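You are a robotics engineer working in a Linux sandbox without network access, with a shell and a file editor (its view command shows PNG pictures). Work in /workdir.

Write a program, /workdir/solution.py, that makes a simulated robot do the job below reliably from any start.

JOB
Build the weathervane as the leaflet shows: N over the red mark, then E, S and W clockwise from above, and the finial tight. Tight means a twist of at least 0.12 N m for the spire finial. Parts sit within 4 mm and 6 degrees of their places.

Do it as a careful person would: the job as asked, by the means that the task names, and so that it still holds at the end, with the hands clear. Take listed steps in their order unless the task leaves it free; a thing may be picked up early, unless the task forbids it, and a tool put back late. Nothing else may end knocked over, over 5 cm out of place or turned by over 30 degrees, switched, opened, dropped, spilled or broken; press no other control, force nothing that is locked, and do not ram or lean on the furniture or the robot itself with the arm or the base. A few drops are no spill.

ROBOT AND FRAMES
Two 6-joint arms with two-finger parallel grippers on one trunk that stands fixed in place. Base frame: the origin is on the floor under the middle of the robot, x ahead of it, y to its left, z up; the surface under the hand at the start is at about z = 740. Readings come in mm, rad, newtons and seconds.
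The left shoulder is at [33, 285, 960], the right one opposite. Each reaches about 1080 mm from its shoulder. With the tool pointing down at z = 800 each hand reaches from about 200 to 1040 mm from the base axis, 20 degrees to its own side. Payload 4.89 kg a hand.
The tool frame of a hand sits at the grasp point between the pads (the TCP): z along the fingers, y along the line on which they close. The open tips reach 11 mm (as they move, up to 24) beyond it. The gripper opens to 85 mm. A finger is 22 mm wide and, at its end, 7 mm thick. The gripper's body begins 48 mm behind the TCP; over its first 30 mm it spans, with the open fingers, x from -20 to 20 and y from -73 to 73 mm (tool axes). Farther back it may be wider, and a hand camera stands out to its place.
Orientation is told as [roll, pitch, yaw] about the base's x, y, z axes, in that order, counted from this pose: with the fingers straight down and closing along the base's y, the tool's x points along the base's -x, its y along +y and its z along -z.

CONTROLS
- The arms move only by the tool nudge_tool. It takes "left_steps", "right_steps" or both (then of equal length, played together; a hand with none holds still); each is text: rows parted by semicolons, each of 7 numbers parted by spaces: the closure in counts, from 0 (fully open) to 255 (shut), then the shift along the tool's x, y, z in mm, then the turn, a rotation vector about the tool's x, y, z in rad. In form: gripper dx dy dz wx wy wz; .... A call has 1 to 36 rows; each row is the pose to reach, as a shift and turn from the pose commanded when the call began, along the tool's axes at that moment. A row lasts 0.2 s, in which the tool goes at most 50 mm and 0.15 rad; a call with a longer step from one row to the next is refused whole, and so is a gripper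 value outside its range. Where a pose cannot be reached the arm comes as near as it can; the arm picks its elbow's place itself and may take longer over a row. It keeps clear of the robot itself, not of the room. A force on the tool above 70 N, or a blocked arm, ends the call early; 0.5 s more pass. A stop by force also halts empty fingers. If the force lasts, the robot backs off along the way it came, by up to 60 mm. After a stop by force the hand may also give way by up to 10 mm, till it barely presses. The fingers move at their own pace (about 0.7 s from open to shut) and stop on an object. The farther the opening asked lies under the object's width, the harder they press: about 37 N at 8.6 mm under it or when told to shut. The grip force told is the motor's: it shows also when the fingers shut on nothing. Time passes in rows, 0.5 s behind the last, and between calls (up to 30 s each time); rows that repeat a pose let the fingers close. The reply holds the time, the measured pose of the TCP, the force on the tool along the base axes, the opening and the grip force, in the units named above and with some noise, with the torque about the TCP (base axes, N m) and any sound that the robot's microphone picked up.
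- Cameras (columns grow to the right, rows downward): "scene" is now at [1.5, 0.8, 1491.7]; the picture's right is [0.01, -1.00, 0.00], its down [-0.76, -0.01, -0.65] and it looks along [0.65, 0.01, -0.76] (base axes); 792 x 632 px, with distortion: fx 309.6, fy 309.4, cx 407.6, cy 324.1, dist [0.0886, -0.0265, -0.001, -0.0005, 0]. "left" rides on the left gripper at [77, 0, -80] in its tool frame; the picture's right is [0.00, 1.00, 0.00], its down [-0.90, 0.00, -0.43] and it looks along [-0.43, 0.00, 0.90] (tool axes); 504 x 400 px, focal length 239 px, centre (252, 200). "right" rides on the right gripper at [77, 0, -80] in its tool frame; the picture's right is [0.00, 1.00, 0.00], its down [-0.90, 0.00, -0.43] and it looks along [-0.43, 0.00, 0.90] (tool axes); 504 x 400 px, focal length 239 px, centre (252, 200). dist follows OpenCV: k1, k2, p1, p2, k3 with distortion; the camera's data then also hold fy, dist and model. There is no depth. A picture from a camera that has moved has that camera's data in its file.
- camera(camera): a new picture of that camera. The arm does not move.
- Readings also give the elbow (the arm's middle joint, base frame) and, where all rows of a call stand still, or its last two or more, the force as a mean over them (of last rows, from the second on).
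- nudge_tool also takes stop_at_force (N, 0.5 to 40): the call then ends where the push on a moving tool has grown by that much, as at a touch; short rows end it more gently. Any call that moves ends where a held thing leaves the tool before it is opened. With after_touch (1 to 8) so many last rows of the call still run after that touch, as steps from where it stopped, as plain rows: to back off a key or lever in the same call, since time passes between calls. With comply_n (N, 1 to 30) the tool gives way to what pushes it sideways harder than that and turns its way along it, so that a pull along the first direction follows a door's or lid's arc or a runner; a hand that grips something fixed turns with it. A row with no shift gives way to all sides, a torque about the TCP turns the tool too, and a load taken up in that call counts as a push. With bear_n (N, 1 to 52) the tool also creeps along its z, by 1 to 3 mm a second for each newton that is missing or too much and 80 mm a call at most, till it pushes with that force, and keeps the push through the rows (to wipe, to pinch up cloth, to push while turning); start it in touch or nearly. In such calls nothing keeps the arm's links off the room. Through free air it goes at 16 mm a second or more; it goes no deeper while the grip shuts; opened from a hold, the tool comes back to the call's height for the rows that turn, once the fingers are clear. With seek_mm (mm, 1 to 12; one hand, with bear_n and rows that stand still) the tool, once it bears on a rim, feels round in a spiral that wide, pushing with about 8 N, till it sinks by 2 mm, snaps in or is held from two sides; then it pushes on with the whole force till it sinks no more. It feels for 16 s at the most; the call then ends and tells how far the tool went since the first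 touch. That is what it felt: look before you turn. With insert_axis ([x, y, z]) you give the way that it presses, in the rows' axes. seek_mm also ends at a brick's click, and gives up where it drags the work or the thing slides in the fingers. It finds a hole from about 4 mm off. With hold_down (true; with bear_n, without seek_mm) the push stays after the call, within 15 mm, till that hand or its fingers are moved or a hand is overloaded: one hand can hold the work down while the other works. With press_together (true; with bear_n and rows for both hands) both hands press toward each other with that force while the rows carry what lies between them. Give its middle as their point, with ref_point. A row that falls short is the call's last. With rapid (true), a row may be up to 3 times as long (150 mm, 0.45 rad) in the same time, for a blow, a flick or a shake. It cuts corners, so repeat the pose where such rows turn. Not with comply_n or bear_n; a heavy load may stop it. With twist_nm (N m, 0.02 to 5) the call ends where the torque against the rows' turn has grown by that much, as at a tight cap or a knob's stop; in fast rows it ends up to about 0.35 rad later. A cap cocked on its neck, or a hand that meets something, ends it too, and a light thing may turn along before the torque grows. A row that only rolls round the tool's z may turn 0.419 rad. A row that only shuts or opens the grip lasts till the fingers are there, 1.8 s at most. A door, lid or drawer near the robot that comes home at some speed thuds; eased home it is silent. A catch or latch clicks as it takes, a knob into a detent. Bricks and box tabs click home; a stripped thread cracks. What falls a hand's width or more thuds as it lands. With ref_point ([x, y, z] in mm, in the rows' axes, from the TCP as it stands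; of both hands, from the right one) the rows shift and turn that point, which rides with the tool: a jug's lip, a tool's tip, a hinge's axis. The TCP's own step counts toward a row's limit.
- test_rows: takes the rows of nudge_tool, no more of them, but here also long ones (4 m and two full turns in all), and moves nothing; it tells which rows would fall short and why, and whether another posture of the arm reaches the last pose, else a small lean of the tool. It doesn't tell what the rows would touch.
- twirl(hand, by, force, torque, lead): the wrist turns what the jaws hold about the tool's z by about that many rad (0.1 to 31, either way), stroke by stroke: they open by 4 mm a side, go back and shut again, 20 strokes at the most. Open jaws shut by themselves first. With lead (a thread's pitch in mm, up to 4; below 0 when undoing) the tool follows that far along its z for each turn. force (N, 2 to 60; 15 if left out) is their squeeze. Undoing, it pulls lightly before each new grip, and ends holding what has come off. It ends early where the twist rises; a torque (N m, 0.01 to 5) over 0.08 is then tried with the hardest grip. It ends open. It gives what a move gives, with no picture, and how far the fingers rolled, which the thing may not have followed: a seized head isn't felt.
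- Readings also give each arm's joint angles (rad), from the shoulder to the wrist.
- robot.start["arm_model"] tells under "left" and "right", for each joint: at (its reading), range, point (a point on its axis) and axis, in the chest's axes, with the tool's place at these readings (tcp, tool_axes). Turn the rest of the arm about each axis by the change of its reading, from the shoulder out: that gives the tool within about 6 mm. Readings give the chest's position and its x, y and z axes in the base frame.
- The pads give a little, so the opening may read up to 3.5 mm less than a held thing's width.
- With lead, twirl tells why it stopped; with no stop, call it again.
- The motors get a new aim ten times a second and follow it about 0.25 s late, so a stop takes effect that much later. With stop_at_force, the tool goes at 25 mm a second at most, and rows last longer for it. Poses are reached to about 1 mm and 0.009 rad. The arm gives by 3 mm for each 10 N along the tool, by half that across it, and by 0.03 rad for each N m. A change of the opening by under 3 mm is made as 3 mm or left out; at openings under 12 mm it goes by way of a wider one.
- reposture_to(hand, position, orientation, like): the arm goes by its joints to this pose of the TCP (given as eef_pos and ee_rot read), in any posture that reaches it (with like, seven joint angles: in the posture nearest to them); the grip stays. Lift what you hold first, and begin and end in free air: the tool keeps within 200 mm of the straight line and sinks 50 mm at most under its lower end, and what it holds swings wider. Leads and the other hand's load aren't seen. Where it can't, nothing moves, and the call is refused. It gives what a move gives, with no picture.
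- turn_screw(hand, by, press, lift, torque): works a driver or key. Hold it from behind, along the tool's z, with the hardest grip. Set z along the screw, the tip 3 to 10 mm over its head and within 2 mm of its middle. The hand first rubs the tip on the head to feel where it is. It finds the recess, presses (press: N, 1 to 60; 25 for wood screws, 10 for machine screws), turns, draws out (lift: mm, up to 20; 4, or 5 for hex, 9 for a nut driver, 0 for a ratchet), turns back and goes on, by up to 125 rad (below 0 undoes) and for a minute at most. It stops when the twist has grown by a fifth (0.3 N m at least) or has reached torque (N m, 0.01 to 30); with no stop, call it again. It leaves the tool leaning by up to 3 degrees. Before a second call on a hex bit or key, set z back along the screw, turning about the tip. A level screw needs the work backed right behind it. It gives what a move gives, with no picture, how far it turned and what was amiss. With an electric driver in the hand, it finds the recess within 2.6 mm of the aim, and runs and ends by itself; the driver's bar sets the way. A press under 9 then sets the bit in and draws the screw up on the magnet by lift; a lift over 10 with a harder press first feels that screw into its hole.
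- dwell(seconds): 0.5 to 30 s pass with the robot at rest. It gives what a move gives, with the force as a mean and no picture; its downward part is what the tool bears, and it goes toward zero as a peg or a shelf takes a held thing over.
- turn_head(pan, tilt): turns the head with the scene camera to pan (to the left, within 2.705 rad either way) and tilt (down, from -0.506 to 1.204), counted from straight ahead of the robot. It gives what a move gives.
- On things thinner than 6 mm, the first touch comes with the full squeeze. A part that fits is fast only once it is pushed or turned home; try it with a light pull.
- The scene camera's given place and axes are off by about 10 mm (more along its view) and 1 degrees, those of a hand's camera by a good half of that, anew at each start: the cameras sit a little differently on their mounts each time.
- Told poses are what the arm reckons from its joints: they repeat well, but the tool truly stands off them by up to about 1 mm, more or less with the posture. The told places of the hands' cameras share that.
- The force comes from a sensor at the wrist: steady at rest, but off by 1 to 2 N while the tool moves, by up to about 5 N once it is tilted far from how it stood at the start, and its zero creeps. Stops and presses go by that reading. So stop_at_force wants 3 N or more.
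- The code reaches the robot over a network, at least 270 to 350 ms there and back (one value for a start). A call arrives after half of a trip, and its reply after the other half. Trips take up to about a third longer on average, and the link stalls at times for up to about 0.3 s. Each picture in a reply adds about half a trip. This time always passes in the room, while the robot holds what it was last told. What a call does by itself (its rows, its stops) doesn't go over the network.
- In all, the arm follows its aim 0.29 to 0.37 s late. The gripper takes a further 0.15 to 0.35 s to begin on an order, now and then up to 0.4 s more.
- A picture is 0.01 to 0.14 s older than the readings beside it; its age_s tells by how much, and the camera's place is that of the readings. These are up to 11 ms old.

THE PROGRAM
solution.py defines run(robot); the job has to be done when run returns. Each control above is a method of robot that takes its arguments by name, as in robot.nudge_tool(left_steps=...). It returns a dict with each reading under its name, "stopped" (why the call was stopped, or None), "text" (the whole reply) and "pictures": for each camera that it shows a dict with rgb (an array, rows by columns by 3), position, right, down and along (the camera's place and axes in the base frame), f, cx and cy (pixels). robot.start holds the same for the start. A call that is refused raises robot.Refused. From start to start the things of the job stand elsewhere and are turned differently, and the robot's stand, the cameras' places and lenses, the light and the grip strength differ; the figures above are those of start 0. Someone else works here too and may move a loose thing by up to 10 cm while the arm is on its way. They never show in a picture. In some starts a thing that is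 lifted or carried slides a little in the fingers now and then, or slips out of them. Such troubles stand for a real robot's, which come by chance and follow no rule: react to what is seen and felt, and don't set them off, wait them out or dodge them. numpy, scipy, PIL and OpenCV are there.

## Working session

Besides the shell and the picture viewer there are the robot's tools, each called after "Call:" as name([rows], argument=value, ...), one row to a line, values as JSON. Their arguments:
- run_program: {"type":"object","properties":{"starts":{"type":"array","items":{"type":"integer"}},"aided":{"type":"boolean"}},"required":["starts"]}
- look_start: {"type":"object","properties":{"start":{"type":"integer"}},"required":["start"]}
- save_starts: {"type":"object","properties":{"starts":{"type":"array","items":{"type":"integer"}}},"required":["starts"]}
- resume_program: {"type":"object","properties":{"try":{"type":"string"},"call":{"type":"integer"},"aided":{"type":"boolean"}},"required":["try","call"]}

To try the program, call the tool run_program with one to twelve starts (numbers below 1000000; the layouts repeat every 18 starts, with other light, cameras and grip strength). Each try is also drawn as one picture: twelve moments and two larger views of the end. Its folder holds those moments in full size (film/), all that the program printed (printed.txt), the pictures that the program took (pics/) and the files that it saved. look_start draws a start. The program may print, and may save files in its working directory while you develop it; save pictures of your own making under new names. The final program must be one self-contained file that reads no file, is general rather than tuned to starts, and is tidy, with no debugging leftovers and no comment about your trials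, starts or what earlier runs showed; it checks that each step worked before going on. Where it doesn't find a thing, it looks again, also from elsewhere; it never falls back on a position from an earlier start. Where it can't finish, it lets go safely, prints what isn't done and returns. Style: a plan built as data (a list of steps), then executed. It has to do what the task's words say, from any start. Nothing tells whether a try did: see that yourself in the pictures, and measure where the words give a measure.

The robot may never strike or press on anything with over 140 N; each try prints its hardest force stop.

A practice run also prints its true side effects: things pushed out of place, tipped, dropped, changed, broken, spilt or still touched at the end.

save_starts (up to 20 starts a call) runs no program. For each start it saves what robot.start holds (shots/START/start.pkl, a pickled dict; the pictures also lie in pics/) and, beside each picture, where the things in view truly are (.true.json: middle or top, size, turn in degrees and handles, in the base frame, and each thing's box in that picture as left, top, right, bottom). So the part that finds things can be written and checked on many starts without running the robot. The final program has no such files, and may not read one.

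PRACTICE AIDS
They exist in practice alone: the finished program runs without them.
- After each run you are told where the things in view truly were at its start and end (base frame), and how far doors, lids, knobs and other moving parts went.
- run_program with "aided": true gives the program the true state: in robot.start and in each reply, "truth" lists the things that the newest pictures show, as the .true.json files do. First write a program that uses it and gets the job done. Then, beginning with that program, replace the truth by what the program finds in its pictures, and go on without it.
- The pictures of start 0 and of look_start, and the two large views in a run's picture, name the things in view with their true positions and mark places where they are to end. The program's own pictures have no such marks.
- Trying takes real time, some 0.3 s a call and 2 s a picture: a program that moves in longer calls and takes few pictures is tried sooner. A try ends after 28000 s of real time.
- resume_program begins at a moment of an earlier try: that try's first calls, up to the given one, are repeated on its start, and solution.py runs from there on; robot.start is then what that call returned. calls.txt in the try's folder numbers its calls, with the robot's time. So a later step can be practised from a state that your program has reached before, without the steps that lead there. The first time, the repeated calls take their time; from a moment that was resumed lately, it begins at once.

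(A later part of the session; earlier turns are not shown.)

```bash
cd /workdir/dev && ls -la && wc -l s*.py && cat build.py && cat s8_job.py
```

```text
total 240
drwxr-xr-x 4 agent agent  4096 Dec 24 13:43 .
drwxr-xr-x 7 agent agent  4096 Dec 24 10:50 ..
drwxr-xr-x 2 agent agent  4096 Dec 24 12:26 bak1
drwxr-xr-x 2 agent agent  4096 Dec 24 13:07 bak2
-rw-r--r-- 1 agent agent   509 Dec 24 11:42 build.py
-rw-r--r-- 1 agent agent  3477 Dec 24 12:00 c2.py
-rw-r--r-- 1 agent agent 26523 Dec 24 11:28 cal.pkl
-rw-r--r-- 1 agent agent  5466 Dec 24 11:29 common.py
-rw-r--r-- 1 agent agent  1306 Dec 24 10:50 e1.py
-rw-r--r-- 1 agent agent  1779 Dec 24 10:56 e2.py
-rw-r--r-- 1 agent agent  3230 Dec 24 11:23 e3.py
-rw-r--r-- 1 agent agent  1748 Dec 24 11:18 e4.py
-rw-r--r-- 1 agent agent   777 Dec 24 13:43 h_lie.py
-rw-r--r-- 1 agent agent   610 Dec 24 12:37 ld.py
-rwxr-xr-x 1 agent agent   249 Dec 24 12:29 m2.sh
-rw-r--r-- 1 agent agent  6653 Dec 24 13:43 mock.py
-rw-r--r-- 1 agent agent  4421 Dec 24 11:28 old_vision.py
-rw-r--r-- 1 agent agent  1987 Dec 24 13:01 pf2.py
-rw-r--r-- 1 agent agent  1409 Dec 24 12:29 res.py
-rw-r--r-- 1 agent agent  1586 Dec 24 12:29 s0_dev.py
-rw-r--r-- 1 agent agent  2837 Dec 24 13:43 s1_geometry.py
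-rw-r--r-- 1 agent agent 11197 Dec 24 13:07 s2_shapes.py
-rw-r--r-- 1 agent agent 18125 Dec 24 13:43 s3_vision.py
-rw-r--r-- 1 agent agent 12424 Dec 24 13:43 s4_arm.py
-rw-r--r-- 1 agent agent 10540 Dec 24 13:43 s5_world.py
-rw-r--r-- 1 agent agent  4728 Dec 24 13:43 s6_grips.py
-rw-r--r-- 1 agent agent  8396 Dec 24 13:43 s7_look.py
-rw-r--r-- 1 agent agent 19963 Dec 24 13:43 s8_job.py
-rw-r--r-- 1 agent agent   955 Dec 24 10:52 show.py
-rw-r--r-- 1 agent agent   299 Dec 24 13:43 sub.py
-rw-r--r-- 1 agent agent   631 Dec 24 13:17 t1.py
-rw-r--r-- 1 agent agent  1033 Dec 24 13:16 why.py
-rw-r--r-- 1 agent agent  2890 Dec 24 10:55 xlib.py
   25 s0_dev.py
   98 s1_geometry.py
  232 s2_shapes.py
  338 s3_vision.py
  256 s4_arm.py
  181 s5_world.py
   89 s6_grips.py
  165 s7_look.py
  383 s8_job.py
   19 show.py
    4 sub.py
 1790 total
import sys,glob,re
final='final' in sys.argv
fs=sorted(glob.glob('/workdir/dev/s[1-9]_*.py'))
parts=[open(f).read().strip('\n') for f in fs]
if not final: parts.insert(1,open('/workdir/dev/s0_dev.py').read())
s='\n\n\n'.join(parts)+'\n'
if final: s=''.join(l for l in s.splitlines(True) if not l.rstrip().endswith('# dev'))
for a in sys.argv[1:]:
    if a.endswith('.py'): s+='\n\n'+open(a).read()
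open('/workdir/solution.py','w').write(s); compile(s,'solution.py','exec'); print(len(s.splitlines()),'lines')
# ---------------------------------------------------------------- the plan

Step = namedtuple("Step", "part on place entry twist", defaults=[0])
Handover = namedtuple("Handover", "part grips")
Move = namedtuple("Move", "cost arm grip frame")

SOCKET = shift(SOCKET_OUT, 0, SOCKET_TOP)
PLAN = [
    Step("large globe", "foot", shift(z=50), MAST_TOP - 50),
    Step("hub", "foot", shift(z=102), MAST_TOP - 102),
    Step("N", "hub", turn("z", 0) @ SOCKET, PEG),
    Step("E", "hub", turn("z", -90) @ SOCKET, PEG),
    Step("S", "hub", turn("z", 180) @ SOCKET, PEG),
    Step("W", "hub", turn("z", 90) @ SOCKET, PEG),
    Step("small globe", "foot", shift(z=128), MAST_TOP - 128),
    Step("ring", "foot", shift(z=164), MAST_TOP - 164),
    Step("arrow", "foot", shift(z=176), MAST_TOP - 176),
    Step("finial", "foot", shift(z=210.4), MAST_TOP - 210.4, twist=0.2),
]
PITCH = 1.5
FEELERS = [np.eye(4), shift(x=1.3), shift(x=-1.3), shift(y=1) @ turn("z", 2.5), shift(y=-1) @ turn("z", -2.5)]
VANTAGES = [shift(-12, 18), shift(-12, -18), shift(-15), np.eye(4)]


def hover_height(step):
    return step.entry + (8 if step.twist else 12)


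class Planner(Scout):
    """Chooses the arm, the grip and the stopovers by which a part gets to its place."""

    def __init__(self, robot):
        super().__init__(robot)
        self.used = Counter()

    def seat(self, step):
        return self.bench.frames[step.on] @ step.place if step.on else step.place

    def table_places(self, name, postures=UPRIGHT, yaws=None):
        """Steps that set a part down on the free spots of the table."""
        obstacles, shape = Obstacles(self.bench.things([name])), SHAPES[name]
        yaws = yaws or ([0] if name in ROUND else range(0, 360, 60))
        frames = [shift(*spot) @ turn("z", yaw) @ shift(z=-carried(posture, shape.points)[:, 2].min()) @ posture
                  for spot in self.bench.free_spots() for posture in postures for yaw in yaws]
        return [Step(name, None, frame, 10) for frame in frames if obstacles.to_boxes(frame, shape.boxes).min() > 20]

    def places(self, step):
        """The step itself, then stopovers: places from which the part can go on to it with a new grip."""
        name, onward = step.part, [step]
        yield step
        if name in LETTERS:
            vacant = [other.place for other in PLAN if other.part in LETTERS and other.part not in self.bench.mounted]
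            stopovers = [step._replace(place=place @ turn("z", yaw)) for place in vacant for yaw in (0, 90, -90)]
        elif name == "arrow":
            stopovers = [step._replace(place=step.place @ turn("z", yaw)) for yaw in range(45, 360, 45)]
        else:
            stopovers = self.table_places(name)
        for stopover in stopovers:
            if self.best_move(step, self.seat(stopover)):
                onward.append(stopover)
                yield stopover
        if name not in ROUND:
            handover = Handover(name, {arm: self.onward_grips(arm, onward) for arm in self.arms})
            yield handover
            fallen = self.table_places(name, [turn("x", a) for a in ([180] if name == "hub" else (90, -90))])
            yield from (stopover for stopover in fallen if self.best_move(handover, stopover.place))

    def onward_grips(self, arm, places):
        """The grips with which the arm can put a part in one of the places, the best first."""
        name = places[0].part
        obstacles, costs = self.obstacles(arm, but=[name]), {}
        for (rank, place), (number, grip) in product(enumerate(places), enumerate(grips(name))):
            if number not in costs and self.best_seat(arm, obstacles, place, grip)[1] is not None:
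                costs[number] = grip.cost + 50 * min(rank, 1)
        return [grips(name)[number]._replace(cost=costs[number], tool=other @ grips(name)[number].tool)
                for number in sorted(costs, key=costs.get) for other in symmetries(name)]

    def best_seat(self, arm, obstacles, place, grip, limit=np.inf):
        """The cost of putting the part down with this grip and the pose that it then has; none if it cannot be done."""
        def tightness(tool):
            if place.on and (tool[2, 0] > 0.55 or abs(tool[2, 1]) > 0.3):
                return np.inf
            path = [shift(z=z) @ tool for z in np.linspace(2.5, hover_height(place), 3 + int(place.entry / 25))]
            path += [backed(arm.hand, path[0], back) for back in (25, 50)]
            return obstacles.tightness(arm.hand, path, opening(grip.width) - 4)

        if isinstance(place, Handover):
            return self.best_meeting(arm, obstacles, place, grip, limit)[:2]
        if place.twist and (angle_between(-grip.tool[:3, 2], UP) > 4 or np.linalg.norm(grip.tool[:2, 3]) > 2.5):
            return limit, None
        return easiest(arm.hand, [self.seat(place) @ other for other in symmetries(place.part)], grip, tightness, limit)

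    def best_meeting(self, giver, obstacles, handover, giving, limit=np.inf):
        """The cost of passing the part from this grip to the other hand, its pose then, and that hand's grip."""
        taker, shape = self.other(giver), SHAPES[handover.part]
        hand = Obstacles([Thing(hand_shape(round(gap), True), giving.tool) for gap in (giving.width, opening(giving.width))])
        for taking in handover.grips[taker]:
            path = [taking.tool @ shift(z=-back) for back in (0, 25, 55)]
            if (taking.cost > limit or angle_between(giving.tool[:3, 2], taking.tool[:3, 2]) < 60
                    or min(hand.to_boxes(tool, hand_boxes(opening(taking.width))).min() for tool in path) < 3):
                continue
            around = self.obstacles(taker, but=[handover.part])
            for frames in meetings(handover.part, giving, taking):
                costs = [awkwardness(giver.hand, frame @ giving.tool) + awkwardness(taker.hand, frame @ taking.tool)
                         for frame in frames]
                for cost, frame in [(costs[k], frames[k]) for k in np.argsort(costs)[:30] if costs[k] < np.inf]:
                    if obstacles.to_boxes(frame, shape.boxes).min() > 20 and all(
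                            near.clearances(arm.hand, frame @ grip.tool @ shift(z=-back), opening(grip.width)).min() > 20
                            for arm, near, grip in ((giver, obstacles, giving), (taker, around, taking))
                            for back in (0, 55)):
                        return (taking.cost + cost, frame, taking) if taking.cost + cost < limit else (limit, None, None)
        return limit, None, None

    def best_move(self, place, start):
        """The arm and grip that best bring the part from a pose to the place; None if there are none."""
        name, best = place.part, Move(np.inf, None, None, None)
        frames = [start @ other for other in symmetries(name)]
        for arm in self.arms:
            obstacles = self.obstacles(arm, but=[name])
            for number, grip in enumerate(grips(name)):
                def tightness(tool):
                    path = [tool @ shift(z=-z) for z in (0, 15, 30, 55)] + [shift(z=z) @ tool for z in (20, 45)]
                    return (obstacles.tightness(arm.hand, path, opening(grip.width))
                            + obstacles.tightness(arm.hand, [tool], grip.width) / 2)

                cost = grip.cost + 3 * self.used[name, arm.hand, number]
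                taking, frame = easiest(arm.hand, frames, grip, tightness, best.cost - cost)
                if frame is not None:
                    putting, seat = self.best_seat(arm, obstacles, place, grip, best.cost - cost - taking)
                    if seat is not None:
                        best = Move(cost + taking + putting, arm, number, frame)
        return best if best.arm else None

    def next_move(self, step):
        """The move that takes the part to its place, or else to a stopover; None if there is neither."""
        moves = (self.best_move(place, self.bench.frames[step.part]) for place in self.places(step))
        return next(filter(None, moves), None)

    def clearing(self, step):
        """A step that sets aside the loose part which keeps the hand from the step's own."""
        frames = self.bench.frames
        for name in [name for name in frames if name not in (*FLAT, *LETTERS, *self.bench.mounted, step.part)]:
            if np.linalg.norm(carried(frames[name], SHAPES[name].points) - frames[step.part][:3, 3], axis=1).min() < 120:
                frame = frames.pop(name)
                helps = self.next_move(step)
                frames[name] = frame
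                for place in self.table_places(name) if helps else ():
                    if self.best_move(place, frame):
                        return place
        raise Trouble(f"there is no grip for the {step.part}")

    def fitting(self, arm, place):
        """The pose of the held part at the place that suits the present grip; None if none does."""
        return self.best_seat(arm, self.obstacles(arm), place, arm.grip)[1]

    def last_resorts(self, arm, name):
        """Steps that lay the held part on the table as it hangs under the hand."""
        posture = turn("y", 180) @ pose(arm.load.frame[:3, :3])
        tips = carried(posture @ inverse(arm.load.frame), (0, 0, tip_reach(arm.width)))[2]
        lift = max(0, carried(posture, SHAPES[name].points)[:, 2].min() - tips)
        return [place._replace(place=shift(z=lift) @ place.place)
                for place in self.table_places(name, [posture], range(0, 360, 90))]


# ---------------------------------------------------------------- the work

class Builder(Planner):
    """Carries out the steps of the plan."""

    def __init__(self, robot):
        super().__init__(robot)
        self.active = self.arms[0]
        self.tight = False

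    def seated(self, step, height=3.0):
        """Whether the part was last seen in its place, or no more than so much above it."""
        seat, frame, middle = self.seat(step), self.bench.frames[step.part], SHAPES[step.part].middle
        error = carried(frame, middle) - carried(seat, middle)
        if not step.on:
            return np.linalg.norm(error) < 30
        askew = min(difference(seat @ other, frame)[1] for other in symmetries(step.part))
        return np.linalg.norm(error[:2]) < 3.5 and -3.5 < error[2] < height and (askew < 6 or step.part in ROUND)

    def identify(self, step):
        """Inspects the step's part, making sure of a letter by reading it; returns the views."""
        name, frames = step.part, self.bench.frames
        for _ in LETTERS:
            if name not in frames:
                break
            if not self.seated(step, 10):
                move = self.best_move(step, frames[name])
                self.active = move.arm if move else self.arms[int(frames[name][1, 3] < 0)]
            views = self.inspect(self.active, name)
            letter = name in LETTERS and read_letter(frames[name], views)
            if not letter or letter in (name, *self.bench.mounted):
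                return views
            swapped = {letter: frames.pop(name), name: frames.pop(letter, None)}
            frames.update({key: frame for key, frame in swapped.items() if frame is not None})
        raise Trouble(f"the {name} was not found")

    def take(self, name, move, views):
        """Picks the part up, after a last look at it from just outside the grip."""
        arm, grip, middle = move.arm, grips(name)[move.grip], SHAPES[name].middle
        note("move", name, arm.hand, move.cost, move.grip, "slant %.0f" % angle_between(-grip.tool[:3, 2], UP))  # dev
        self.used[name, arm.hand, move.grip] += 1
        self.active = arm
        self.park(self.other(arm))
        self.approach(arm, move.frame, grip)
        outside, view = arm.aim, self.view(arm)
        seen, merit = self.bench.refine(name, move.frame, [view])
        note("before", merit, np.array(difference(seen, move.frame)))  # dev
        if merit < FAIR / 2 or np.linalg.norm(carried(seen, middle) - carried(move.frame, middle)) > 6:
            raise Trouble(f"the {name} has moved")
        frame = levelled(name, self.bench.refine(name, move.frame, views + [view])[0])
        note("final", np.array(difference(frame, move.frame)), against(name, frame))  # dev
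        self.grasp(arm, name, frame, grip)
        del self.bench.frames[name]
        on_mast = np.linalg.norm((frame - self.bench.frames["foot"])[:2, 3]) < 10
        lift, inside = TABLE + MAST_TOP + 12 - frame[2, 3] if on_mast else 45, arm.aim
        if arm.line(shift(z=lift) @ inside, 15, stop_at_force=20):
            arm.line(inside, stop_at_force=8)
            self.bench.enter(name, frame)
            arm.let_go(outside)
            raise Trouble(f"the {name} does not come away")
        self.view(arm)

    def approach(self, arm, frame, grip):
        arm.set_gap(opening(grip.width))
        if not self.travel(arm, [frame @ grip.tool @ shift(z=-55)]):
            raise Trouble(f"the {arm.hand} hand has no way to its grip")

    def grasp(self, arm, name, frame, grip):
        """Goes in and grips; backs out again if the fingers do not close on the part's width."""
        outside, inside = arm.aim, frame @ grip.tool
        if not arm.line(inside, stop_at_force=8) or difference(arm.tool, inside)[0] < 2.5:
            held = inverse(arm.tool) @ frame
            arm.set_gap(0)
            note("gap", arm.gap, unscrew(inverse(arm.aim) @ arm.tool) * [1, 1, 1, 57, 57, 57], arm.force)  # dev
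            if -3.5 < arm.gap - grip.width < 2.5:
                arm.load, arm.width = Thing(SHAPES[name], held), arm.gap
                return
            arm.set_gap(opening(grip.width))
        arm.line(outside, stop_at_force=15)
        raise Trouble(f"the {name} could not be gripped")

    def hand_over(self, giver, handover):
        """Holds the part out, has the other hand grip it, and lets go."""
        taker = self.other(giver)
        self.park(taker)
        for _ in range(3):
            _, frame, grip = self.best_meeting(giver, self.obstacles(giver), handover, giver.grip)
            if frame is None or not self.travel(giver, [frame @ giver.grip.tool]):
                raise Trouble(f"there is no place to pass the {handover.part} on")
            self.view(giver)
            planned, frame = frame, giver.tool @ giver.load.frame
            if max(difference(planned, frame)) < 5:
                break
        note("HANDOVER", frame[:3, 3], against(handover.part, frame))  # dev
        self.approach(taker, frame, grip)
        self.grasp(taker, handover.part, frame, grip)
        self.active = taker
        giver.let_go()
        self.park(giver)
        self.view(taker)

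    def sight(self, arm, step):
        """Measures the held part and what it goes on, in one view."""
        views = [self.view(arm)]
        if step.on:
            self.bench.update("foot", views, (1.5, 1.5, 0.1, 0.01, 0.01, 0.3))
        if step.on == "hub":
            self.bench.enter("hub", self.bench.refine("hub", self.bench.frames["hub"], views,
                                                      slack=(0.6, 0.6, 0.15, 0.8, 0.8, 1.5))[0])
            note("hub", against("hub", self.bench.frames["hub"]))  # dev

    def put(self, arm, step, feeler):
        """Brings the held part over the step's place, a little aside if so told; lets go if it goes home."""
        name, hover = step.part, hover_height(step)

        def above(height):
            return shift(z=height) @ self.seat(step) @ turned @ arm.grip.tool

        note("put", "direct" if any(step is s for s in PLAN) else "STOPOVER %s %.0f %.0f" % (step.place[:3, 3], heading(step.place[:3, 0]), angle_between(step.place[:3, 2], UP)), unscrew(feeler)[:2])  # dev
        self.park(self.other(arm))
        for _ in range(4):
            frame = self.fitting(arm, step)
            if frame is None:
                return
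            turned = inverse(self.seat(step)) @ frame @ feeler
            planned = above(hover)
            if not self.travel(arm, [planned @ aside for aside in VANTAGES]):
                raise Trouble(f"there is no way to the place of the {name}")
            self.sight(arm, step)
            if max(difference(planned, above(hover))) < 5:
                break
        else:
            raise Trouble(f"the {name} does not stay put in the fingers")
        top = above(hover)
        if (arm.line(top, stop_at_force=8) or arm.line(above(step.entry + 4), stop_at_force=8)
                or not self.lower(arm, above(0), step.entry + 3 if step.twist else 6)):
            note("MISS")  # dev
            arm.line(shift(z=(top - arm.aim)[2, 3]) @ arm.aim, stop_at_force=25)
            return
        self.bench.enter(name, self.seat(step))
        if step.twist:
            self.tighten(arm, step)
        arm.let_go()

    def lower(self, arm, home, within):
        """Lowers the held part; tells whether it bears on something no higher than so much above its seat."""
        free, height = arm.rest(), np.inf
        for depth in (2.5, 4, 4, 4):
            stopped = arm.line(shift(z=-depth) @ home, 2, stop_at_force=11)
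            before, height = height, (arm.tool - home)[2, 3]
            note("lower", bool(stopped), arm.force - free, (arm.tool - home)[:3, 3])  # dev
            if height < within and (stopped or (arm.rest() - free)[2] > 3):
                return True
            if before - height < 3:
                break
        return False

    def tighten(self, arm, step):
        for _ in range(6):
            arm.readings = arm.robot.twirl(hand=arm.hand, by=12, torque=step.twist, lead=PITCH)
            note("twirl", arm.readings["stopped"], "|", arm.readings["text"][-400:], arm.tool[:3, 3], arm.force, arm.gap)  # dev
            if arm.readings["stopped"]:
                break
        arm.aim = arm.tool
        self.tight = True

    def deliver(self, arm, places, misses):
        """Takes the held part to the first of the places that its grip allows."""
        place = next((place for place in places if self.fitting(arm, place) is not None), None)
        if place is None:
            raise Trouble("the part cannot be put down")
        if isinstance(place, Handover):
            self.hand_over(arm, place)
        else:
            self.put(arm, place, FEELERS[misses % len(FEELERS)])

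    def carry_out(self, step):
        """Goes on from whatever state the part is in till it is seen in its place."""
        misses = troubles = 0
        for _ in range(40):
            try:
                arm = self.active
                if arm.load:
                    places = islice(self.places(step), int(misses >= len(FEELERS)), None)
                    self.deliver(arm, chain(places, self.last_resorts(arm, step.part)), misses)
                    misses += bool(arm.load)
                    continue
                views = self.identify(step)
                if self.seated(step):
                    if step.on:
                        self.bench.enter(step.part, self.seat(step))
                        self.bench.mounted.append(step.part)
                    return
                misses = 0
                move = self.next_move(step)
                if move:
                    self.take(step.part, move, views)
                else:
                    self.carry_out(self.clearing(step))
            except Trouble as trouble:
                print(f"Fitting the {step.part}: {trouble}")
                note("TROUBLE", trouble)  # dev
                troubles += 1
                if troubles > 5:
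                    break
                self.take_stock()
        raise Trouble(f"the {step.part} could not be fitted")


def run(robot):
    builder = Builder(robot)
    try:
        builder.survey(0)
        for step in PLAN:
            builder.carry_out(step)
        for arm in builder.arms:
            builder.park(arm)
    except Trouble as trouble:
        print("Not done:", trouble)
```

```bash
cd /workdir/dev && cat s0_dev.py s1_geometry.py s2_shapes.py
```

```text
import pickle, time, re, base64
np.set_printoptions(precision=1, suppress=True, linewidth=200)
VERBOSE = False
TRUTH = {}
LOG = []
SHOTS = []
NAMES={'foot':'weathervane foot','large globe':'large globe','hub':'compass hub','small globe':'small globe','ring':'nylon bearing ring','arrow':'wind arrow','N':'north arm','E':'east arm','S':'south arm','W':'west arm','finial':'spire finial','globe board':'globe board','letter board':'letter board','leaflet':'weathervane leaflet'}
def note(*a):
    t = ' '.join('%.2f' % x if isinstance(x, (float, np.floating)) else str(x) for x in a)
    LOG.append(t)
    with open('log.txt', 'a') as f: f.write('[%d] %s\n' % (len(SHOTS) - 1, t))
def keep(arm, reply):
    TRUTH.update({t['name']: t for t in reply.get('truth') or []})
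    p = dict(reply['pictures'][arm.hand]); p.update(hand=arm.hand, tool=arm.tool, gap=arm.gap, tag='', truth=dict(TRUTH), correction=arm.camera.correction, tone=arm.camera.tone, load=arm.load and arm.load.frame, frames=dict(DEV['builder'].bench.frames), table=DEV['builder'].bench.table, mounted=list(DEV['builder'].bench.mounted))
    p['rgb'] = None
    SHOTS.append(p)
    with open('shots.pkl', 'ab') as f: pickle.dump(p, f)
DEV = {}
def against(n, f):
    t = TRUTH.get(NAMES[n])
    if not t: return '%s@%s' % (n, f[:3, 3])
    P = SHAPES[n].points; c = (P.min(0) + P.max(0)) / 2
    return '%s d%s tilt %.0f/%d yaw %.1f' % (n, carried(f, c) - t['centre'], angle_between(f[:3, 2], UP), t['tilt'], wrapped(heading(f[:3, 0]) - t['yaw'], 90 if n == 'hub' else 360) if n not in GLOBES + ('ring', 'finial') else 0)

"""Builds the weathervane in the leaflet's order.

Every thing on the table has a model made of convex solids. The hand cameras
are calibrated on the foot, the models are fitted to their pictures, and each
part is gripped, measured again in the fingers, lowered on to its seat by feel
and checked there. Lengths are in mm, angles in degrees unless named otherwise,
and poses are 4 x 4 matrices.
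"""
from collections import Counter, namedtuple
from functools import cached_property, lru_cache
from itertools import chain, islice, product

import cv2
import numpy as np
from scipy.optimize import linear_sum_assignment
from scipy.spatial import ConvexHull, cKDTree
from scipy.spatial.transform import Rotation

TABLE = 740.0
UP = np.array([0.0, 0.0, 1.0])


class Trouble(Exception):
    """A step went otherwise than it should."""


# ---------------------------------------------------------------- geometry

def pose(rotation=None, position=(0, 0, 0)):
    result = np.eye(4)
    if rotation is not None:
        result[:3, :3] = rotation
    result[:3, 3] = position
    return result


def shift(x=0.0, y=0.0, z=0.0):
    return pose(None, (x, y, z))


def turn(axis, degrees):
    return pose(Rotation.from_euler(axis, degrees, degrees=True).as_matrix())


def screw(step):
    """The pose given by a shift and a rotation vector in rad."""
    return pose(Rotation.from_rotvec(step[3:]).as_matrix(), step[:3])


def unscrew(frame):
    return np.r_[frame[:3, 3], Rotation.from_matrix(frame[:3, :3]).as_rotvec()]


def inverse(frame):
    return pose(frame[:3, :3].T, -frame[:3, :3].T @ frame[:3, 3])


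def carried(frame, points):
    return np.asarray(points) @ frame[:3, :3].T + frame[:3, 3]


def unit(vectors):
    return vectors / (np.linalg.norm(vectors, axis=-1, keepdims=True) + 1e-12)


def angle_between(a, b):
    return np.degrees(np.arccos(np.clip(unit(a) @ unit(b), -1, 1)))


def wrapped(degrees, period=360):
    return (degrees + period / 2) % period - period / 2


def heading(vector):
    return np.degrees(np.arctan2(vector[1], vector[0]))


def difference(a, b):
    """How far apart two poses are, in mm and in degrees."""
    step = unscrew(inverse(a) @ b)
    return np.linalg.norm(step[:3]), np.degrees(np.linalg.norm(step[3:]))


def between(a, b, share):
    return a @ screw(share * unscrew(inverse(a) @ b))


def pointed(frame, axis):
    """The frame swung about its origin so that its z lies along the axis."""
    swing = unit(np.cross(frame[:3, 2], axis)) * np.radians(angle_between(frame[:3, 2], axis))
    return pose(Rotation.from_rotvec(swing).as_matrix() @ frame[:3, :3], frame[:3, 3])


def tool_pose(position, facing=0.0, slant=0.0):
    """Fingers down, then slanted towards the heading with the camera underneath."""
    return shift(*position) @ turn("z", facing) @ turn("y", 180 - slant)


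# ---------------------------------------------------------------- shapes

PAINTS = ("wood", "copper", "brass", "green", "red", "dark", "white", "steel", "paper", "hole")


class Solid:
    """A convex piece of one paint. The dark floor of a hole opens along `facing`."""

    def __init__(self, points, paint, facing=None):
        self.points = np.asarray(points, float)
        self.paint = paint
        self.facing = facing
        self.hull = ConvexHull(self.points)
        self.planes = np.unique(self.hull.equations.round(5), axis=0)
        self.middle = self.points.mean(0)
        self.radius = np.linalg.norm(self.points - self.middle, axis=1).max()

    def placed(self, frame):
        facing = None if self.facing is None else frame[:3, :3] @ self.facing
        return Solid(carried(frame, self.points), self.paint, facing)

    def shows(self, eye):
        return self.facing is None or unit(eye - self.middle) @ self.facing > 0.6

    def entry(self, eye, rays):
        """The distance along each unit ray to the solid; infinite where the ray misses."""
        distance = np.full(len(rays), np.inf)
        near = np.linalg.norm(np.cross(rays, self.middle - eye), axis=1) < self.radius
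        if near.any() and self.shows(eye):
            slope = rays[near] @ self.planes[:, :3].T
            cut = -(self.planes @ np.r_[eye, 1]) / np.where(slope == 0, 1e-12, slope)
            first = np.where(slope < 0, cut, 0).max(1)
            last = np.where(slope >= 0, cut, np.inf).min(1)
            sunk = 0 if self.facing is None else 6
            distance[near] = np.where(first < last, first - sunk, np.inf)
        return distance

    def holds(self, points):
        return (points @ self.planes[:, :3].T + self.planes[:, 3]).max(1) < 0

    def scatter(self, count, random):
        """Random points of the surface and their normals."""
        corners, normals = self.points[self.hull.simplices], self.hull.equations[:, :3]
        areas = np.linalg.norm(np.cross(corners[:, 1] - corners[:, 0], corners[:, 2] - corners[:, 0]), axis=1)
        if self.facing is not None:
            areas = areas * (normals @ self.facing > 0.9)
        picks = np.searchsorted(np.cumsum(areas), (np.arange(count) + 0.5) / count * areas.sum())
        return np.einsum("nk,nkj->nj", random.dirichlet((1, 1, 1), count), corners[picks]), normals[picks]

    def surface(self, spacing):
        points = []
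        for a, b, c in self.points[self.hull.simplices]:
            n = int(max(np.linalg.norm(d) for d in (a - b, b - c, c - a)) / spacing * 1.5) + 1
            u, v = np.triu_indices(n + 1)
            points.append(a + np.outer(u / n, b - c) + np.outer(v / n, c - a))
        points = np.vstack(points)
        return points[np.unique(np.floor(points / spacing), axis=0, return_index=True)[1]]


class Shape:
    """A thing's solids, with its origin at the middle of its seating face and z up."""

    def __init__(self, solids, spacing=2.5):
        self.solids = solids
        self.spacing = spacing
        self.points = np.vstack([s.points for s in solids])
        self.boxes = np.array([(s.points.min(0), s.points.max(0)) for s in solids])
        self.middle = self.boxes[0].mean(0)
        self.balls = np.array([(*s.middle, s.radius) for s in solids])

    def in_line(self, eye, rays):
        """The solids that some of the unit rays may meet."""
        towards = self.balls[:, :3] - eye
        nearest = (towards @ rays.T).max(1)
        met = (towards ** 2).sum(1) - np.maximum(nearest, 0) ** 2 < self.balls[:, 3] ** 2
        return [solid for solid, hit in zip(self.solids, met) if hit]

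    @cached_property
    def surface(self):
        return np.vstack([s.surface(self.spacing) for s in self.solids if s.facing is None])

    @cached_property
    def skin(self):
        """Outer points with their normals and paints; small solids get more than their share."""
        random = np.random.default_rng(0)
        shares = np.sqrt([s.hull.area for s in self.solids])
        rows = []
        for solid, share in zip(self.solids, shares / shares.sum()):
            points, normals = solid.scatter(int(500 * share) + 1, random)
            for other in self.solids:
                if other is not solid and solid.facing is None:
                    sunk = 0 if other.facing is None else (points - other.middle) @ other.facing
                    probes = points + 0.3 * normals if other.facing is None else (
                        points - np.outer(np.where(abs(sunk) < 3, sunk, 0), other.facing))
                    outside = ~other.holds(probes)
                    points, normals = points[outside], normals[outside]
            rows.append(np.c_[points, normals, np.full(len(points), PAINTS.index(solid.paint))])
        rows = np.vstack(rows).astype(np.float32)
        return rows[:, :3], rows[:, 3:6], rows[:, 6].astype(int)


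def box(xs, ys, zs, paint, facing=None):
    return Solid(list(product(xs, ys, zs)), paint, facing)


def square(half, zs, paint, facing=None):
    return box((-half, half), (-half, half), zs, paint, facing)


def lathe(profile, paint, facing=None, sides=24):
    """A solid of revolution about z, from (radius, height) pairs."""
    angles = np.arange(sides) * 2 * np.pi / sides
    return Solid([(r * np.cos(a), r * np.sin(a), z) for r, z in profile for a in angles], paint, facing)


def post(radius, zs, paint, facing=None):
    return lathe([(radius, z) for z in zs], paint, facing)


def rod(radius, xs, z, paint):
    return post(radius, xs, paint).placed(shift(z=z) @ turn("y", 90))


def plate(outline, half, paint):
    """An upright sheet, from the (x, z) corners of its outline."""
    return Solid([(x, y, z) for x, z in outline for y in (-half, half)], paint)


def strokes(line, width, half, paint):
    """The upright sheets that draw a polyline of (x, z) points."""
    sheets = []
    for a, b in zip(np.array(line[:-1], float), np.array(line[1:], float)):
        side = unit(b - a)[::-1] * (width / 2, -width / 2)
        sheets.append(plate([a - side, a + side, b - side, b + side], half, paint))
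    return sheets


def globe(radius, height, bore, sunk):
    rim = np.arcsin(height / 2 / radius)
    profile = [(radius * np.cos(a), height / 2 + radius * np.sin(a)) for a in np.linspace(-rim, rim, 15)]
    return Shape([lathe(profile, "copper", sides=32),
                  post(bore, (height - sunk - 0.1, height - sunk), "hole", UP),
                  post(bore, (sunk, sunk + 0.1), "hole", -UP)])


def foot_shape():
    def frustum(levels, paint):
        return Solid([(x * half, y * half, z) for half, z in levels for x in (-1, 1) for y in (-1, 1)], paint)
    mark = [(x, y, z) for x, y in ((42.5, 18.2), (42.5, -18.2), (68, 0)) for z in (14, 14.5)]
    return Shape([frustum(((40.4, 14), (12.1, 50)), "green"), Solid(mark, "red"),
                  frustum(((68.5, 0), (70, 1.5), (70, 12.4), (68.4, 14)), "dark"),
                  square(4.5, (50, 126), "steel"), post(4, (126, 210.4), "steel"),
                  lathe([(2.8, 210.4), (2.8, 218.5), (1.8, MAST_TOP)], "steel")])


def hub_shape():
    spoke = [box((11, 26), (-3.5, 3.5), (0, 13), "brass"),
             square(6.5, (0, SOCKET_TOP), "brass").placed(shift(SOCKET_OUT)),
             square(3.4, (SOCKET_TOP - 2.1, SOCKET_TOP - 2), "hole", UP).placed(shift(SOCKET_OUT))]
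    return Shape([post(12, (0, 26), "brass")]
                 + [s.placed(turn("z", a)) for a in (0, 90, 180, 270) for s in spoke])


def letter_shape(lines, paint):
    """A letter arm, with its origin at the root of the peg and x towards the letter."""
    return Shape([box((-5.2, 22.3), (-6, 6), (0, 11.8), "brass"), square(3, (-PEG, 0), "brass"),
                  box((22.3, 78.5), (-2.4, 2.4), (3, 9), "brass")]
                 + [s for line in lines for s in strokes(line, 5, 1.5, paint)])


def arrow_shape():
    feather = [(-x, 22.3 + side * z) for x, z in ((46, 0), (67, 14), (88, 19.5), (111.5, 16), (135, 0))
               for side in (-1, 1)]
    return Shape([post(8.5, (0, 33.3), "brass"), post(4.3, (33.2, 33.3), "hole", UP),
                  rod(3, (-71, -8), 22.3, "copper"), rod(3, (8, 87), 22.3, "copper"),
                  plate([(81, 5.8), (81, 38.8), (126, 22.3)], 2, "brass"), plate(feather, 0.7, "green")])


def board_shape(half_x, half_y, pegs):
    return Shape([box((-half_x, half_x), (-half_y, half_y), (0, 18), "wood")]
                 + [peg.placed(shift(x, y, 18)) for x, y, peg in pegs], 4.0)


MAST_TOP = 219.5
SOCKET_OUT = 32.0
SOCKET_TOP = 20.0
PEG = 18.0
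LETTER_SOCKETS = [(x, y) for x in (-96, 29) for y in (-75, 75)]
RING_PEG, ARROW_PEG = (-7.5, 10), (-12.5, 95)

SHAPES = {
    "foot": foot_shape(),
    "large globe": globe(28, 52, 7.3, 3.0),
    "hub": hub_shape(),
    "N": letter_shape([[(50.7, 9.3), (50.7, 44.4), (77.1, 9.3), (77.1, 44.4)]], "red"),
    "E": letter_shape([[(50.6, 8.4), (50.6, 46)], [(50.6, 43.5), (78.5, 43.5)], [(50.6, 27.2), (73, 27.2)],
                       [(50.6, 10.9), (78.5, 10.9)]], "dark"),
    "S": letter_shape([[(78.1, 38.4), (71.9, 43.4), (55.4, 43.4), (50.2, 37.7), (50.2, 32.4), (55.4, 27.2),
                        (71.9, 27.2), (77.1, 22), (77.1, 16.7), (71.9, 11), (55.4, 11), (49.2, 16)]], "dark"),
    "W": letter_shape([[(47.5, 44.7), (55.3, 9.4), (63.5, 36.8), (71.7, 9.4), (79.5, 44.7)]], "dark"),
    "small globe": globe(19.8, 36, 5.0, 3.2),
    "ring": Shape([post(11, (0, 12), "white")]),
    "arrow": arrow_shape(),
    "finial": Shape([lathe([(11.4, 0), (11.4, 12.5), (4, 18)], "brass"),
                     lathe([(3.5, 18), (7.2, 24.5), (0.7, 44)], "brass")]),
    "globe board": board_shape(102.5, 125, [(-42, -76, post(4, (0, 20), "wood")),
                                            (66.5, -89, post(6, (0, 20), "wood")),
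                                            (67, 0.5, post(4, (0, 20), "wood")),
                                            (*RING_PEG, post(5, (0, 10), "wood")),
                                            (*ARROW_PEG, post(6, (0, 14), "wood"))]),
    "letter board": board_shape(120, 110, [(x, y, square(7.8, (0, 17.8), "wood")) for x, y in LETTER_SOCKETS]),
    "leaflet": Shape([Solid([(x, y + dy, z) for x in (-210, 210) for y, z in ((-96, 0), (38, 265))
                             for dy in (0, 3)], "paper"),
                      Solid([(x, y, z) for x in (-170, 170) for y, z in ((-88, 0), (96, 0), (22, 215))],
                            "steel")], 8.0),
}
LETTERS = ("N", "E", "S", "W")
GLOBES = ("large globe", "small globe")
ROUND = (*GLOBES, "ring", "finial")
FLAT = ("foot", "leaflet", "globe board", "letter board")
STOCK = {"globe board": [(("ring",), shift(*RING_PEG, 28)), (("arrow",), shift(*ARROW_PEG, 32))],
         "letter board": [(LETTERS, shift(x, y, 36)) for x, y in LETTER_SOCKETS]}


@lru_cache(maxsize=None)
def symmetries(name):
    """The turns of a part that leave it looking the same."""
    turns = [turn("z", yaw) for yaw in range(0, 360, 90 if name == "hub" else 15 if name in ROUND else 360)]
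    if name in (*GLOBES, "ring"):
        middle = SHAPES[name].middle
        turns += [shift(*middle) @ turn("x", 180) @ shift(*-middle) @ other for other in turns]
    return turns
```

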